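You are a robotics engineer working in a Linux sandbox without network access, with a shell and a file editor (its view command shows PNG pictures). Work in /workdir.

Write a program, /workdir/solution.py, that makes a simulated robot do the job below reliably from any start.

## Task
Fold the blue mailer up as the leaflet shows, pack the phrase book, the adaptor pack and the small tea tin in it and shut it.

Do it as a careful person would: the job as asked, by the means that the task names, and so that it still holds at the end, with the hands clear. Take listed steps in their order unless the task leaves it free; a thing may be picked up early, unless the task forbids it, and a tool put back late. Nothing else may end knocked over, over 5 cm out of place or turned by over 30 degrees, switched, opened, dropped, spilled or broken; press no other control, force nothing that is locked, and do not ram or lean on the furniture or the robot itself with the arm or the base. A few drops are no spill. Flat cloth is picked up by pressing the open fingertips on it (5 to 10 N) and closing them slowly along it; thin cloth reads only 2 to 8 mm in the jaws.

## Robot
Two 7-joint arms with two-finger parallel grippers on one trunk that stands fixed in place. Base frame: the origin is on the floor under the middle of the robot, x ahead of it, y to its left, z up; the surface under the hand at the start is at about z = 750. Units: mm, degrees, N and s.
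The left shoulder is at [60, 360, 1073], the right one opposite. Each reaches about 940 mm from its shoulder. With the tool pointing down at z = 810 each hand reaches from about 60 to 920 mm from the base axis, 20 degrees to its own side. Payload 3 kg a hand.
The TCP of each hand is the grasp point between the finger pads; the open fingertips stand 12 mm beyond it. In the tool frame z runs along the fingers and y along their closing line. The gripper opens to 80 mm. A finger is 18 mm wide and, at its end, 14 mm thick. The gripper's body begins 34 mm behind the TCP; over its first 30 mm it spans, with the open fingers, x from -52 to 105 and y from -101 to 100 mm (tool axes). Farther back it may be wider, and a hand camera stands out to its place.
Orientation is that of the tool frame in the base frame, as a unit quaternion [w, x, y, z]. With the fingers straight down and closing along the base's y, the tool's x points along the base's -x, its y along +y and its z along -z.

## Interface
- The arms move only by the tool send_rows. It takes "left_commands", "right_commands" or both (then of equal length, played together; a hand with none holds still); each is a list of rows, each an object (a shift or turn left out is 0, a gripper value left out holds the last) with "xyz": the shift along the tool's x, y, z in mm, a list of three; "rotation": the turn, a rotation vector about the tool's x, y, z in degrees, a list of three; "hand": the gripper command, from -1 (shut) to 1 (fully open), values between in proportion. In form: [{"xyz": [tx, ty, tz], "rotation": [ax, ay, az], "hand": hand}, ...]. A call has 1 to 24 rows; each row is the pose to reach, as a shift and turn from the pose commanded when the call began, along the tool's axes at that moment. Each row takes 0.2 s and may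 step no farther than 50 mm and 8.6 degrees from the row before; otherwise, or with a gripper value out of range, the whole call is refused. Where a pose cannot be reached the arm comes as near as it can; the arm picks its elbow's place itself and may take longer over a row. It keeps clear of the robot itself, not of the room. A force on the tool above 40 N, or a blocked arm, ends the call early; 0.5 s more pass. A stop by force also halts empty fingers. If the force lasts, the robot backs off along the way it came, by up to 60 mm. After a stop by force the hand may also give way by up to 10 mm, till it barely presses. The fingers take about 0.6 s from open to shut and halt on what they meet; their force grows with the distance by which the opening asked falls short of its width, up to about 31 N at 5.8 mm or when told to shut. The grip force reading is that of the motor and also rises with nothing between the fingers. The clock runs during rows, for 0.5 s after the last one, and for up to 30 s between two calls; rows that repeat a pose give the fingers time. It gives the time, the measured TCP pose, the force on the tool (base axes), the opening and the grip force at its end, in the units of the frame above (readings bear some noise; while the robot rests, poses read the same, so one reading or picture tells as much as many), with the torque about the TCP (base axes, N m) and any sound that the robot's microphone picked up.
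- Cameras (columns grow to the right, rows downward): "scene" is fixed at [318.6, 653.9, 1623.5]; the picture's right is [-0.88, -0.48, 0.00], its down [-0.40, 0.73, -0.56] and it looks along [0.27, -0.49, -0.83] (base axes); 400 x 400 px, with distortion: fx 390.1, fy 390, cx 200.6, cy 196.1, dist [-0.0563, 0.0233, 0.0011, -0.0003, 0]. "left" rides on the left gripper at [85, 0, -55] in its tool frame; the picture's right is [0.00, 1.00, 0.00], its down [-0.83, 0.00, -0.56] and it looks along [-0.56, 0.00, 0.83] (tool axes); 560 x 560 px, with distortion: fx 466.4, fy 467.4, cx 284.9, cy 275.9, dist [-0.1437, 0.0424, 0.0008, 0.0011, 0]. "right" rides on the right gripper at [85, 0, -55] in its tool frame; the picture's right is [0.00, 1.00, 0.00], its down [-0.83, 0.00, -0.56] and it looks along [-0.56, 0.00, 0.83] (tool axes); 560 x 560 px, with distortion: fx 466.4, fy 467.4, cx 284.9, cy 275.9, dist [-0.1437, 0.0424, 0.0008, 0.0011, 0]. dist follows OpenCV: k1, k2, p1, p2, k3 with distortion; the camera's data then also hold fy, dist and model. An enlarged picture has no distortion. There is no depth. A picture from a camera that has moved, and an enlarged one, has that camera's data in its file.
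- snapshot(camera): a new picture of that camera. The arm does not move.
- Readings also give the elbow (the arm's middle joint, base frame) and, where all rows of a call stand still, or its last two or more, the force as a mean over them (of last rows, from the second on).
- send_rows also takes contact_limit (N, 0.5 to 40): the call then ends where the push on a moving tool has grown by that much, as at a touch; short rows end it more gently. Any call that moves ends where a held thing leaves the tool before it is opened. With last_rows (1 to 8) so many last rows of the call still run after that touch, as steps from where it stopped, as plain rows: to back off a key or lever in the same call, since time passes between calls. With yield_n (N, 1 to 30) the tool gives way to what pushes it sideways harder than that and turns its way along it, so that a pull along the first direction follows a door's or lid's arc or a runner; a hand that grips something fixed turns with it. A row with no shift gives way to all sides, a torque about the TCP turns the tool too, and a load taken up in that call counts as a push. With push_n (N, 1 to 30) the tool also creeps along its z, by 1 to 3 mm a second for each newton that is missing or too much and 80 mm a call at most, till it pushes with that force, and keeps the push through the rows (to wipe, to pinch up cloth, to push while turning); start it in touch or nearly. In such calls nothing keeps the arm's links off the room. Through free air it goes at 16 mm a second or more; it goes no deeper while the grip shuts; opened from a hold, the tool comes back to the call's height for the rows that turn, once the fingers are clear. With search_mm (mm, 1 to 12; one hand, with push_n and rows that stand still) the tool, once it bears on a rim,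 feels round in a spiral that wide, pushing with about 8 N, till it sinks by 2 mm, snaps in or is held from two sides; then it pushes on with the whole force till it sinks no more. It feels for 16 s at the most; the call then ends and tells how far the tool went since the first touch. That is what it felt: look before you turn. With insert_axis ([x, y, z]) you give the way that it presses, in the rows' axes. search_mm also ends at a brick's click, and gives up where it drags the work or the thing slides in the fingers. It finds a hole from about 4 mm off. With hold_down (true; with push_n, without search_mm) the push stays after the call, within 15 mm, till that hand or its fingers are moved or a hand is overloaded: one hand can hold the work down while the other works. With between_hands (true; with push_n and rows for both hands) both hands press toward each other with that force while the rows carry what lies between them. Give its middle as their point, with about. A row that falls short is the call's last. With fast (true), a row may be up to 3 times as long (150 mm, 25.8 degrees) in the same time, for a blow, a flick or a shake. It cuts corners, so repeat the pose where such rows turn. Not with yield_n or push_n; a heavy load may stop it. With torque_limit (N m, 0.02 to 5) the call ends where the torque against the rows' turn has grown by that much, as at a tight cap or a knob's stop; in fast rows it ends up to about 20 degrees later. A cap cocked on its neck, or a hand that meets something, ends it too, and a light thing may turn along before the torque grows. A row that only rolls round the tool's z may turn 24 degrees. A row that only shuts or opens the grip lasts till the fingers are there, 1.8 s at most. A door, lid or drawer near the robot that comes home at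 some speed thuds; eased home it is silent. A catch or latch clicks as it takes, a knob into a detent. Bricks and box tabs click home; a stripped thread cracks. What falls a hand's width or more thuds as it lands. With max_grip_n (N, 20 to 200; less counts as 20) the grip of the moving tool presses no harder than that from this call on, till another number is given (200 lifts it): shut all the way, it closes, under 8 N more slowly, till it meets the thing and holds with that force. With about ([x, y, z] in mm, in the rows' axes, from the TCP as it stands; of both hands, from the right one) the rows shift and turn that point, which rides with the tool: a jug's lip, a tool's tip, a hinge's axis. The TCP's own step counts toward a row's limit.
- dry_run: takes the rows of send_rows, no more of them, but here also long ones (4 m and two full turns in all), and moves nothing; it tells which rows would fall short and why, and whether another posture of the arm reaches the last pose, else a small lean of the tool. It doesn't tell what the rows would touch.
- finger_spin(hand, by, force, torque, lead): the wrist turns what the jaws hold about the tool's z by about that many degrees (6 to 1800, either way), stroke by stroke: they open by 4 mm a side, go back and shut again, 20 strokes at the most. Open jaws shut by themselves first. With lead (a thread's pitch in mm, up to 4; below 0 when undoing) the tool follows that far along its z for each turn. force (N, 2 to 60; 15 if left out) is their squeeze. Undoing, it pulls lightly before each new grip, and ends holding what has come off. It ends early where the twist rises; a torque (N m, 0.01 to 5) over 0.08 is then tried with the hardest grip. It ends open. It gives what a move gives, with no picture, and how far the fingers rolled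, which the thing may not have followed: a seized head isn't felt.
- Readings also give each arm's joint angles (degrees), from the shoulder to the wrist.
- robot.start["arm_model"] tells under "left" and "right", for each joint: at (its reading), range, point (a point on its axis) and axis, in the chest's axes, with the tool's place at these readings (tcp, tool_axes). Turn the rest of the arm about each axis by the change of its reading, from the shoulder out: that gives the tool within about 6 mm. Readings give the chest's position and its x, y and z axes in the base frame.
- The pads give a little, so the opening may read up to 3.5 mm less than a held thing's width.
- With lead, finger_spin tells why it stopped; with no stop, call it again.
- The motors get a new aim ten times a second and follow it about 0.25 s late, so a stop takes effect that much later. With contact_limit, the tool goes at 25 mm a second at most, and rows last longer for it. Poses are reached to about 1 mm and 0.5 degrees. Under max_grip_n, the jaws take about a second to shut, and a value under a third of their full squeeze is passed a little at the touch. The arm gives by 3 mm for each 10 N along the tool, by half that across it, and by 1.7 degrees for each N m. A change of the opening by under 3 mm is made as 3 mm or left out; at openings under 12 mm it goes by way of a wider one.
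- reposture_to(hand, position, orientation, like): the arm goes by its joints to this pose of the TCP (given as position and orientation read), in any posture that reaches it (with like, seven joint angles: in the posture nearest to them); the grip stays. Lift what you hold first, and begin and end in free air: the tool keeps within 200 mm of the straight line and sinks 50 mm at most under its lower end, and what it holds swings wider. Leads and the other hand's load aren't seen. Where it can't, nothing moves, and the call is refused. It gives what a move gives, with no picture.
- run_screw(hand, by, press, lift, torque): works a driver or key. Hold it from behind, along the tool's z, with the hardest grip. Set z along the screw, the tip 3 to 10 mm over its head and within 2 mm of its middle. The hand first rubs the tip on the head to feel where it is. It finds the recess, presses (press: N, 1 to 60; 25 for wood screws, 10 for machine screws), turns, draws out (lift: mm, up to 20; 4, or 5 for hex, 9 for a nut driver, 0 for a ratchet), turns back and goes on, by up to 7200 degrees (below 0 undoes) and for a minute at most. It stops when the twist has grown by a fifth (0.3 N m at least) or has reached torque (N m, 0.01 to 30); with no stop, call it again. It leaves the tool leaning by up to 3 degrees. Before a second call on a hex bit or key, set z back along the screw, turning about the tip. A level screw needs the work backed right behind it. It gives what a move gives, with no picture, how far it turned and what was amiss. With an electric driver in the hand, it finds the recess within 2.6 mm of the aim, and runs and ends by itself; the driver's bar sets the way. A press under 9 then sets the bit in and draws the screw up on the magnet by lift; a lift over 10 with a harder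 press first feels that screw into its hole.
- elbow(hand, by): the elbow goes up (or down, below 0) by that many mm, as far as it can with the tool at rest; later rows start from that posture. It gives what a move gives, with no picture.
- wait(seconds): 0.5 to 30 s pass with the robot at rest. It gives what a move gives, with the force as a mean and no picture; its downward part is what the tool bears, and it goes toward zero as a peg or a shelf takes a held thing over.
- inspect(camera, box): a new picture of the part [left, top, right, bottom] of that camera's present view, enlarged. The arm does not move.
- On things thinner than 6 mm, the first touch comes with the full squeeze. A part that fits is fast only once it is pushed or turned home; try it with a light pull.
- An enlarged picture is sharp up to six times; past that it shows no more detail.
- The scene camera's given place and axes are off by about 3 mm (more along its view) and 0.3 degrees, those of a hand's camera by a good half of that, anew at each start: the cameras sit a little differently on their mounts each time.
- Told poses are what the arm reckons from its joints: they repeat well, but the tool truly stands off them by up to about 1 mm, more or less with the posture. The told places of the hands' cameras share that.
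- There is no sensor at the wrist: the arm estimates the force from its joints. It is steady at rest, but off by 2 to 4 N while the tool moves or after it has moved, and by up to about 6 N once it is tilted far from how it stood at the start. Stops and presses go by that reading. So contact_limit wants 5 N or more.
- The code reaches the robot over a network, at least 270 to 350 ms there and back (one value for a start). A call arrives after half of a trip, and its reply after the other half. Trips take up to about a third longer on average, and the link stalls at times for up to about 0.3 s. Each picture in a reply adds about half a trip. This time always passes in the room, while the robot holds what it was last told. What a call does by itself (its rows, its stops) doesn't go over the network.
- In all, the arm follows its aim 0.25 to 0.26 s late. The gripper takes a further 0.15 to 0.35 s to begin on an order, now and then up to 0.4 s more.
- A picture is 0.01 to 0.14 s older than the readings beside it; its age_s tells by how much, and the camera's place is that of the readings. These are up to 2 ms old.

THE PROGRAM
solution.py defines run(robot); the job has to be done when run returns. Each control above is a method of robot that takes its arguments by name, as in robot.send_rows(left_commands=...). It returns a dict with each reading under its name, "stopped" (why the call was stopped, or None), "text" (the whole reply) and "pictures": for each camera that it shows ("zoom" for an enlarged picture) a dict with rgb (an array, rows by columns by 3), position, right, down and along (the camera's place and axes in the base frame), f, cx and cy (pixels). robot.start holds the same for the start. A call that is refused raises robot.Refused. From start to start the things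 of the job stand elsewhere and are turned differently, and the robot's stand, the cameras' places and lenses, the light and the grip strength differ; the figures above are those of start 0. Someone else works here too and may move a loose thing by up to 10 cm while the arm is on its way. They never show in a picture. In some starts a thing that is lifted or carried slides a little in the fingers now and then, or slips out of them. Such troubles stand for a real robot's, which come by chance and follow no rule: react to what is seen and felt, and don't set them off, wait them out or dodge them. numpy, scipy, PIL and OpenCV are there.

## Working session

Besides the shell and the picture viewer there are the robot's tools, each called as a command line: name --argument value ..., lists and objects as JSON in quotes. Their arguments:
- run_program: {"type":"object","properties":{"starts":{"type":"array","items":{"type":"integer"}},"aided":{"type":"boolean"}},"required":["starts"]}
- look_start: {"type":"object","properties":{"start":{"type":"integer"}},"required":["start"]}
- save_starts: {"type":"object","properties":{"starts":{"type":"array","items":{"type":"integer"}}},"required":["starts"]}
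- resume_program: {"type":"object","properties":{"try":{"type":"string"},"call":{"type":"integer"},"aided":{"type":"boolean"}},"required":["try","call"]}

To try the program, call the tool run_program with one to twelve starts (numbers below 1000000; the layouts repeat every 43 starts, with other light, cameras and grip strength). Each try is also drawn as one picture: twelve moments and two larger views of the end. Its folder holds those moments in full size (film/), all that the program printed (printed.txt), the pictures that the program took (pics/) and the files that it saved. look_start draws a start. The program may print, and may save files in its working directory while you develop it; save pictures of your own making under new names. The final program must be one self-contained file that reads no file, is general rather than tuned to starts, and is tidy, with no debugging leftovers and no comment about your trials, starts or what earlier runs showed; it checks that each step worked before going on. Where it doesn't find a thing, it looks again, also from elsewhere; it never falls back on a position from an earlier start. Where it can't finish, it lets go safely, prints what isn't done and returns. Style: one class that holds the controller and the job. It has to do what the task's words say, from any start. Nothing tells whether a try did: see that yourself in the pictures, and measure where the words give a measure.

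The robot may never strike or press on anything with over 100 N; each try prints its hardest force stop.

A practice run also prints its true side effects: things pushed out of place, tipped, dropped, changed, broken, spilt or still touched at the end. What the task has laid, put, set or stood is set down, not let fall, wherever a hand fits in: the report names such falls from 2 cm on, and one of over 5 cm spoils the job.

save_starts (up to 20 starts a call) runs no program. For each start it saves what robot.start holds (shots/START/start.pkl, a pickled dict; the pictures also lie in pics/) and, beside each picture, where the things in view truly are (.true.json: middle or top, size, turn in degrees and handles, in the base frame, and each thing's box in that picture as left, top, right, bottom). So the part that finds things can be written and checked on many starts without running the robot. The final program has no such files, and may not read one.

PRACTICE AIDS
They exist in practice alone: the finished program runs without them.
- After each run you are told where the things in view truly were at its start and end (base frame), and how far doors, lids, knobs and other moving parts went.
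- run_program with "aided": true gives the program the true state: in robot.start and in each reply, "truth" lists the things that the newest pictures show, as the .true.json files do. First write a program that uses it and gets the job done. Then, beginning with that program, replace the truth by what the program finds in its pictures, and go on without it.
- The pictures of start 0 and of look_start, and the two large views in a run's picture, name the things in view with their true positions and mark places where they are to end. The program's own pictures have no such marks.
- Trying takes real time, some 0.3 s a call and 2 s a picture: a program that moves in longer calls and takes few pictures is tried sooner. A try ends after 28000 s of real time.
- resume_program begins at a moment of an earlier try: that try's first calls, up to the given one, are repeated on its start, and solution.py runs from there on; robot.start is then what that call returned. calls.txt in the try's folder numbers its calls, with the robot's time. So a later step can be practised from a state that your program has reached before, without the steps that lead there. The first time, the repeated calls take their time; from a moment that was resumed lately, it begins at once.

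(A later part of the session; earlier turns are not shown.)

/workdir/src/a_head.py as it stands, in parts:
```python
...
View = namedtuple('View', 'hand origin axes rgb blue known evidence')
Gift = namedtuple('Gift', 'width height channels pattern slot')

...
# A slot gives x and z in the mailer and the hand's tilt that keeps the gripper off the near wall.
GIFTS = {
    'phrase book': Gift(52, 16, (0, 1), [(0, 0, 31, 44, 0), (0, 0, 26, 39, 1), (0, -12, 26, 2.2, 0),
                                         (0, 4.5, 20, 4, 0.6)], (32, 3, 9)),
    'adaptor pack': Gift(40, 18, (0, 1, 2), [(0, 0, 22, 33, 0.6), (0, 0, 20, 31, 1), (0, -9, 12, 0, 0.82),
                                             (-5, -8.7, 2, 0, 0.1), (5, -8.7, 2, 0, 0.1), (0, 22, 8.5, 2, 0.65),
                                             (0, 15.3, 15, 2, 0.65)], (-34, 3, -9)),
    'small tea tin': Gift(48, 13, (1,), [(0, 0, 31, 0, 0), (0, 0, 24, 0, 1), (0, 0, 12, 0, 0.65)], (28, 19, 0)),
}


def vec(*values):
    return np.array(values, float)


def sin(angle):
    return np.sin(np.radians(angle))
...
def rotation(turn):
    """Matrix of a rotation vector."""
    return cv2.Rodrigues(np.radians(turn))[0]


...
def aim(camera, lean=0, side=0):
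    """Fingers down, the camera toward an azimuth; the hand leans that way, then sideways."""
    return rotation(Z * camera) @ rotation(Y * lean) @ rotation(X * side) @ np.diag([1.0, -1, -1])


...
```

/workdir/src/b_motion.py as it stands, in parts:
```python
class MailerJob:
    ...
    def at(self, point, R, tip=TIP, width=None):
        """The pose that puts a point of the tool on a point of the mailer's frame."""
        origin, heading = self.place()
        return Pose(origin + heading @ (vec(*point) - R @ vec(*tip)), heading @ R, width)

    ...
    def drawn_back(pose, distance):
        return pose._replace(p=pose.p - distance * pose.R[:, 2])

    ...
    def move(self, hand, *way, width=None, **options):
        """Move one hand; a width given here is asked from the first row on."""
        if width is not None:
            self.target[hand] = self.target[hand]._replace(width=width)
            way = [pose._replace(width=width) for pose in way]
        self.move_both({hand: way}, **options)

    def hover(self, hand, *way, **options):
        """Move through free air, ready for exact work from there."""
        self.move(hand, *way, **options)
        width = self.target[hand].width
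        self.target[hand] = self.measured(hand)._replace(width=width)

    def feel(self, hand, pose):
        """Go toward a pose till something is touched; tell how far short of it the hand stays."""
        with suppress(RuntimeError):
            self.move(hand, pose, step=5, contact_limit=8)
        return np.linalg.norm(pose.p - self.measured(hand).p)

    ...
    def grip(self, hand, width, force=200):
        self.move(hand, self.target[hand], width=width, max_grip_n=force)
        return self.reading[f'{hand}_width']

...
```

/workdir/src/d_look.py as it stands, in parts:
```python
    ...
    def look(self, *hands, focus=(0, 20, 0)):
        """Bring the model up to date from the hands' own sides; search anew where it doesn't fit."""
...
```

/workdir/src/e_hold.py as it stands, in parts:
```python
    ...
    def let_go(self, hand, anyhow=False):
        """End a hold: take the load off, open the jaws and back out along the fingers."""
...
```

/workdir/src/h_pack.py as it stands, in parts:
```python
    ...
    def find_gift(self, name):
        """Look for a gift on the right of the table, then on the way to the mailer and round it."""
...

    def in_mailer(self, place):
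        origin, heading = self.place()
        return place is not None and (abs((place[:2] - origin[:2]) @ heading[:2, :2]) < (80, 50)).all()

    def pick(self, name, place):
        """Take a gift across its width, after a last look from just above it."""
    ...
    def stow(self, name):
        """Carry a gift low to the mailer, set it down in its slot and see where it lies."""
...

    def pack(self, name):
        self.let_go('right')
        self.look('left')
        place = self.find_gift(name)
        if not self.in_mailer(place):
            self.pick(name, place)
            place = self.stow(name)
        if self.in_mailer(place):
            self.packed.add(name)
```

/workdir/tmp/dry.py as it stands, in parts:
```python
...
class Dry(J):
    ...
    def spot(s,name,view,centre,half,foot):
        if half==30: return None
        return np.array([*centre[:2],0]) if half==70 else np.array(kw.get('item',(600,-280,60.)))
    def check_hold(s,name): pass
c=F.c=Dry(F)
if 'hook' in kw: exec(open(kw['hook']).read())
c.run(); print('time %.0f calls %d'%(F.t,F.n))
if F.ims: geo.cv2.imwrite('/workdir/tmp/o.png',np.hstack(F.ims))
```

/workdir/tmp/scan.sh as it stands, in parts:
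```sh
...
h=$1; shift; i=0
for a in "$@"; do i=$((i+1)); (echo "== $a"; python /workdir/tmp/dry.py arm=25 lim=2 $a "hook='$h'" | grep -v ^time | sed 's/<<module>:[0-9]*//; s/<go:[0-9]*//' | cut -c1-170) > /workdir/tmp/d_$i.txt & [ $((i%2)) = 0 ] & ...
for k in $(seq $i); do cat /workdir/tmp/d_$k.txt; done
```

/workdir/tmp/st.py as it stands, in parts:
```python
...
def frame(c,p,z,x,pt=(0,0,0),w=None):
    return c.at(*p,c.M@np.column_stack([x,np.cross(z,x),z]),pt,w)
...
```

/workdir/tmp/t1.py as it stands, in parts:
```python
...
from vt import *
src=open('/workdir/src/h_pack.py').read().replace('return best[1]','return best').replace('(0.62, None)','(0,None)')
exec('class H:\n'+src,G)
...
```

```bash
cd /workdir; python - <<'E'
p='/workdir/src/a_head.py'; s=open(p).read()
s=s.replace("'width height channels pattern slot'","'width length height channels pattern slot'")
a=s.index("GIFTS = {"); b=s.index("def vec(")
s=s[:a]+'''GIFTS = {
    'phrase book': Gift(52, 78, 16, (0, 1),
                        [(0, 0, 31, 44, 0), (0, 0, 26, 39, 1), (0, -12, 26, 2.2, 0), (0, 4.5, 20, 4, 0.6)],
                        (32, 3, 9)),
    'adaptor pack': Gift(40, 62, 18, (0, 1, 2),
                         [(0, 0, 22, 33, 0.6), (0, 0, 20, 31, 1), (0, -9, 12, 0, 0.82), (-5, -8.7, 2, 0, 0.1),
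                          (5, -8.7, 2, 0, 0.1), (0, 22, 8.5, 2, 0.65), (0, 15.3, 15, 2, 0.65)],
                         (-34, 3, -9)),
    'small tea tin': Gift(48, 48, 13, (1,),
                          [(0, 0, 31, 0, 0), (0, 0, 24, 0, 1), (0, 0, 12, 0, 0.65)],
                          (28, 19, 0)),
}


'''+s[b:]
open(p,'w').write(s)
p='/workdir/src/h_pack.py'; s=open(p).read()
s=s.replace("""    def in_mailer(self, place):
        origin, heading = self.place()
        return place is not None and (abs((place[:2] - origin[:2]) @ heading[:2, :2]) < (80, 50)).all()
""","""    def local(self, place):
        \"\"\"A place on the table in the mailer's frame.\"\"\"
        origin, heading = self.place()
        return (place[:2] - origin[:2]) @ heading[:2, :2]

    def in_mailer(self, place):
        return place is not None and (abs(self.local(place)) < (80, 50)).all()

    def slide(self, start, goal):
        \"\"\"Press on a gift with the shut fingertips and draw it to another point of the mailer's frame.\"\"\"
        R = aim(-90, 0, -10 if start[0] > 90 else 0)
        self.hover('right', self.at((*start, 150), R), self.at((*start, 62), R), width=0)
        top = 12 + self.feel('right', self.at((*start, 12), R))
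        self.move('right', self.at((*start, top - 4), R), self.at((*goal, top - 4), R), step=8)
        self.move('right', self.at((*goal, 150), R))
""")
a=s.index("    def pack(self, name):")
s=s[:a]+'''    def clear_walls(self, name, place):
        """Draw a gift away from the walls, along which the wings and the tuck have to come down."""
        gift = GIFTS[name]
        for _ in range(2):
            turned = abs(rotation(Z * (place[2] - self.state['yaw']))[:2, :2])
            room = np.maximum((70, 46) - turned @ (gift.width, gift.length) / 2, 0)
            start = self.local(place)
            if (abs(start) < room + 4).all():
                return
            self.slide(start, np.clip(start, -room, room))
            self.look('left')
            place = self.find_gift(name)

    def pack(self, name):
        self.let_go('right')
        self.look('left')
        place = self.find_gift(name)
        if not self.in_mailer(place):
            x, y = self.local(place)
            if 0 < x < 215 and abs(y) < 170:
                self.slide((x, y), (240, y))
                place = self.find_gift(name)
            self.pick(name, place)
            place = self.stow(name)
        if self.in_mailer(place):
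            self.clear_walls(name, place)
            self.packed.add(name)

'''
open(p,'w').write(s)
p='/workdir/tmp/dry.py'; s=open(p).read()
s=s.replace("    def check_hold(s,name): pass\n","    def check_hold(s,name): pass\n    def grip(s,hand,width,force=200):\n        w=super().grip(hand,width,force); return 9.3 if force==20 else w\n")
s=s.replace("return np.array([*centre[:2],0]) if half==70","return np.array([*centre[:2],s.state['yaw']]) if half==70")
open(p,'w').write(s)
E
cat > tmp/hk_slide.py <<'E'
_g=c.goals
def goals():
    for g in _g():
        if g[0]=='set the wings':
            for a,b in (((150,-5),(240,-5)),((120,10),(240,10)),((125,-40),(240,-40)),((125,50),(240,50)),((55,20),(44,7)),((-58,-20),(-44,-7)),((-58,25),(-44,7))):
                print('--',a); c.look('left'); c.find_gift('phrase book'); c.slide(a,b)
        yield g
c.goals=goals
c.feel=lambda hand,pose:(c.move(hand,c.drawn_back(pose,7)),7)[1]
E
python tmp/dry.py X=465 arm=25 lim=4 "only=('fold_ear','slide')" "hook='tmp/hk_slide.py'"; grep -n "pack the adaptor" runs/093_start13/dev.txt
```

```text
fold_ear:939 l.body/o.block:14@17
let_go:637<clamp_against:908<fold_ear:915 r.block/rlw:-11@0 r.wrist/rlw:4@0
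let_go:639<clamp_against:908<fold_ear:915 r.block/rlw:-11@0 r.wrist/rlw:4@0
let_go:640<clamp_against:908<fold_ear:915 r.block/rlw:-8@0
fold_ear:939 r.body/fw:3@9 r.body/rfe:2@6
fold_ear:939 r.block/l:-3@2 r.block/rlw:2@0
fold_ear:941 r.block/l:1@0 r.block/rlw:1@0
pack the phrase book: the fingers came down on something at the phrase book
pack the phrase book: the fingers came down on something at the phrase book
pack the phrase book: the fingers came down on something at the phrase book
pack the phrase book: the fingers came down on something at the phrase book
pack the phrase book: the fingers came down on something at the phrase book
pack the phrase book: the fingers came down on something at the phrase book
pack the phrase book: the fingers came down on something at the phrase book
pack the phrase book: the fingers came down on something at the phrase book
Not done: could not pack the phrase book, nor do what follows it.
time 815 calls 339
399:## pack the adaptor pack after call 378 14,-16,-21,145,5,51,-100 67,16,-25,128,11,38,26
430:## pack the adaptor pack after call 406 13,-16,-21,145,5,51,-101 59,5,-20,125,13,45,-60
452:## pack the adaptor pack after call 428 13,-16,-21,145,6,51,-101 55,5,-16,124,13,45,-59
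474:## pack the adaptor pack after call 450 13,-15,-21,145,6,51,-101 38,5,2,124,11,45,-58
495:## pack the adaptor pack after call 471 12,-15,-20,145,6,51,-100 41,5,-1,124,11,45,-57
516:## pack the adaptor pack after call 492 12,-16,-20,145,6,51,-101 49,5,-9,124,12,45,-58
538:## pack the adaptor pack after call 514 12,-15,-20,145,6,51,-101 56,5,-17,124,13,45,-59
560:## pack the adaptor pack after call 536 12,-15,-20,145,6,51,-101 46,5,-7,124,12,45,-59
```

```bash
cd /workdir; sed -i 's/drawn_back(pose,7)),7)/drawn_back(pose,5)),5)/' tmp/hk_slide.py; python tmp/dry.py X=465 arm=25 lim=4 "only=('slide',)" "hook='tmp/hk_slide.py'"
```

```text
-- (150, -5)
-- (120, 10)
slide:1218<goals:6 r.wrist/rlw:-0@1
slide:1219<goals:6 r.body/riw:4@0 r.body/row:3@0 r.body/rwt:3@0 r.wrist/rlw:-2@0
-- (125, -40)
slide:1219<goals:6 r.body/row:3@0 r.body/rwt:3@0
-- (125, 50)
slide:1217<goals:6 r.body/rlw:-20@13
slide:1218<goals:6 r.body/l:-5@1 r.body/rlw:-20@0 r.wrist/rlw:1@1
slide:1219<goals:6 r.body/bw:4@0 r.body/l:-7@0 r.body/rlw:-20@5 r.body/row:3@0 r.body/rwt:3@0 r.wrist/rlw:-0@0
-- (55, 20)
slide:1217<goals:6 r.block/tf:3@12 r.body/rlw:2@14
slide:1218<goals:6 r.block/l:-5@1 r.body/riw:1@1 r.body/rlw:2@1 r.body/row:1@1 r.body/rwt:1@1 r.wrist/rlw:1@1
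slide:1219<goals:6 r.block/l:-7@0 r.body/rbe:3@0 r.body/riw:-3@0 r.body/rlw:2@0 r.body/row:-3@0 r.body/rwt:-3@0 r.wrist/rlw:-1@0
-- (-58, -20)
slide:1218<goals:6 r.body/liw:1@1 r.body/low:1@1 r.body/lwt:1@1
slide:1219<goals:6 r.body/lfe:2@2 r.body/liw:-3@0 r.body/low:-3@2 r.body/lwt:-3@2
-- (-58, 25)
slide:1217<goals:6 ARM fing/body:16@14 r.block/tf:-2@15 r.body/llw:-3@17
slide:1218<goals:6 r.block/l:-9@1 r.body/liw:1@1 r.body/llw:-3@1 r.body/low:1@1 r.body/lwt:1@1 r.wrist/llw:-3@1
slide:1219<goals:6 r.block/l:-10@0 r.body/lbe:3@0 r.body/liw:-3@0 r.body/llw:-3@0 r.body/low:-3@2 r.body/lwt:-3@2 r.wrist/llw:-3@0
The mailer is folded, packed and shut.
time 875 calls 352
```

```bash
cd /workdir; sed -i 's/R = aim(-90, 0, -10 if start\[0\] > 90 else 0)/R = aim(-90, 8, -10 if start[0] > 90 else 0)/' src/h_pack.py; python tmp/dry.py X=465 arm=25 lim=0 "only=('slide',)" "hook='tmp/hk_slide.py'" | tail -12; python tmp/mk.py
```

```text
-- (55, 20)
slide:1218<goals:6 r.body/riw:-2@1 r.body/row:-2@1 r.body/rwt:-2@1
slide:1219<goals:6 r.body/riw:-5@2 r.body/row:-5@2 r.body/rwt:-5@2
-- (-58, -20)
slide:1218<goals:6 r.body/liw:-2@1 r.body/low:-2@1 r.body/lwt:-2@1
slide:1219<goals:6 r.body/lfe:-1@3 r.body/liw:-5@0 r.body/low:-5@0 r.body/lwt:-5@0
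-- (-58, 25)
slide:1217<goals:6 ARM fing/body:16@14
slide:1218<goals:6 r.block/l:-1@1 r.body/liw:-2@1 r.body/low:-2@1 r.body/lwt:-2@1
slide:1219<goals:6 r.block/l:-3@0 r.body/liw:-5@3 r.body/low:-5@3 r.body/lwt:-5@3
The mailer is folded, packed and shut.
time 875 calls 352
```

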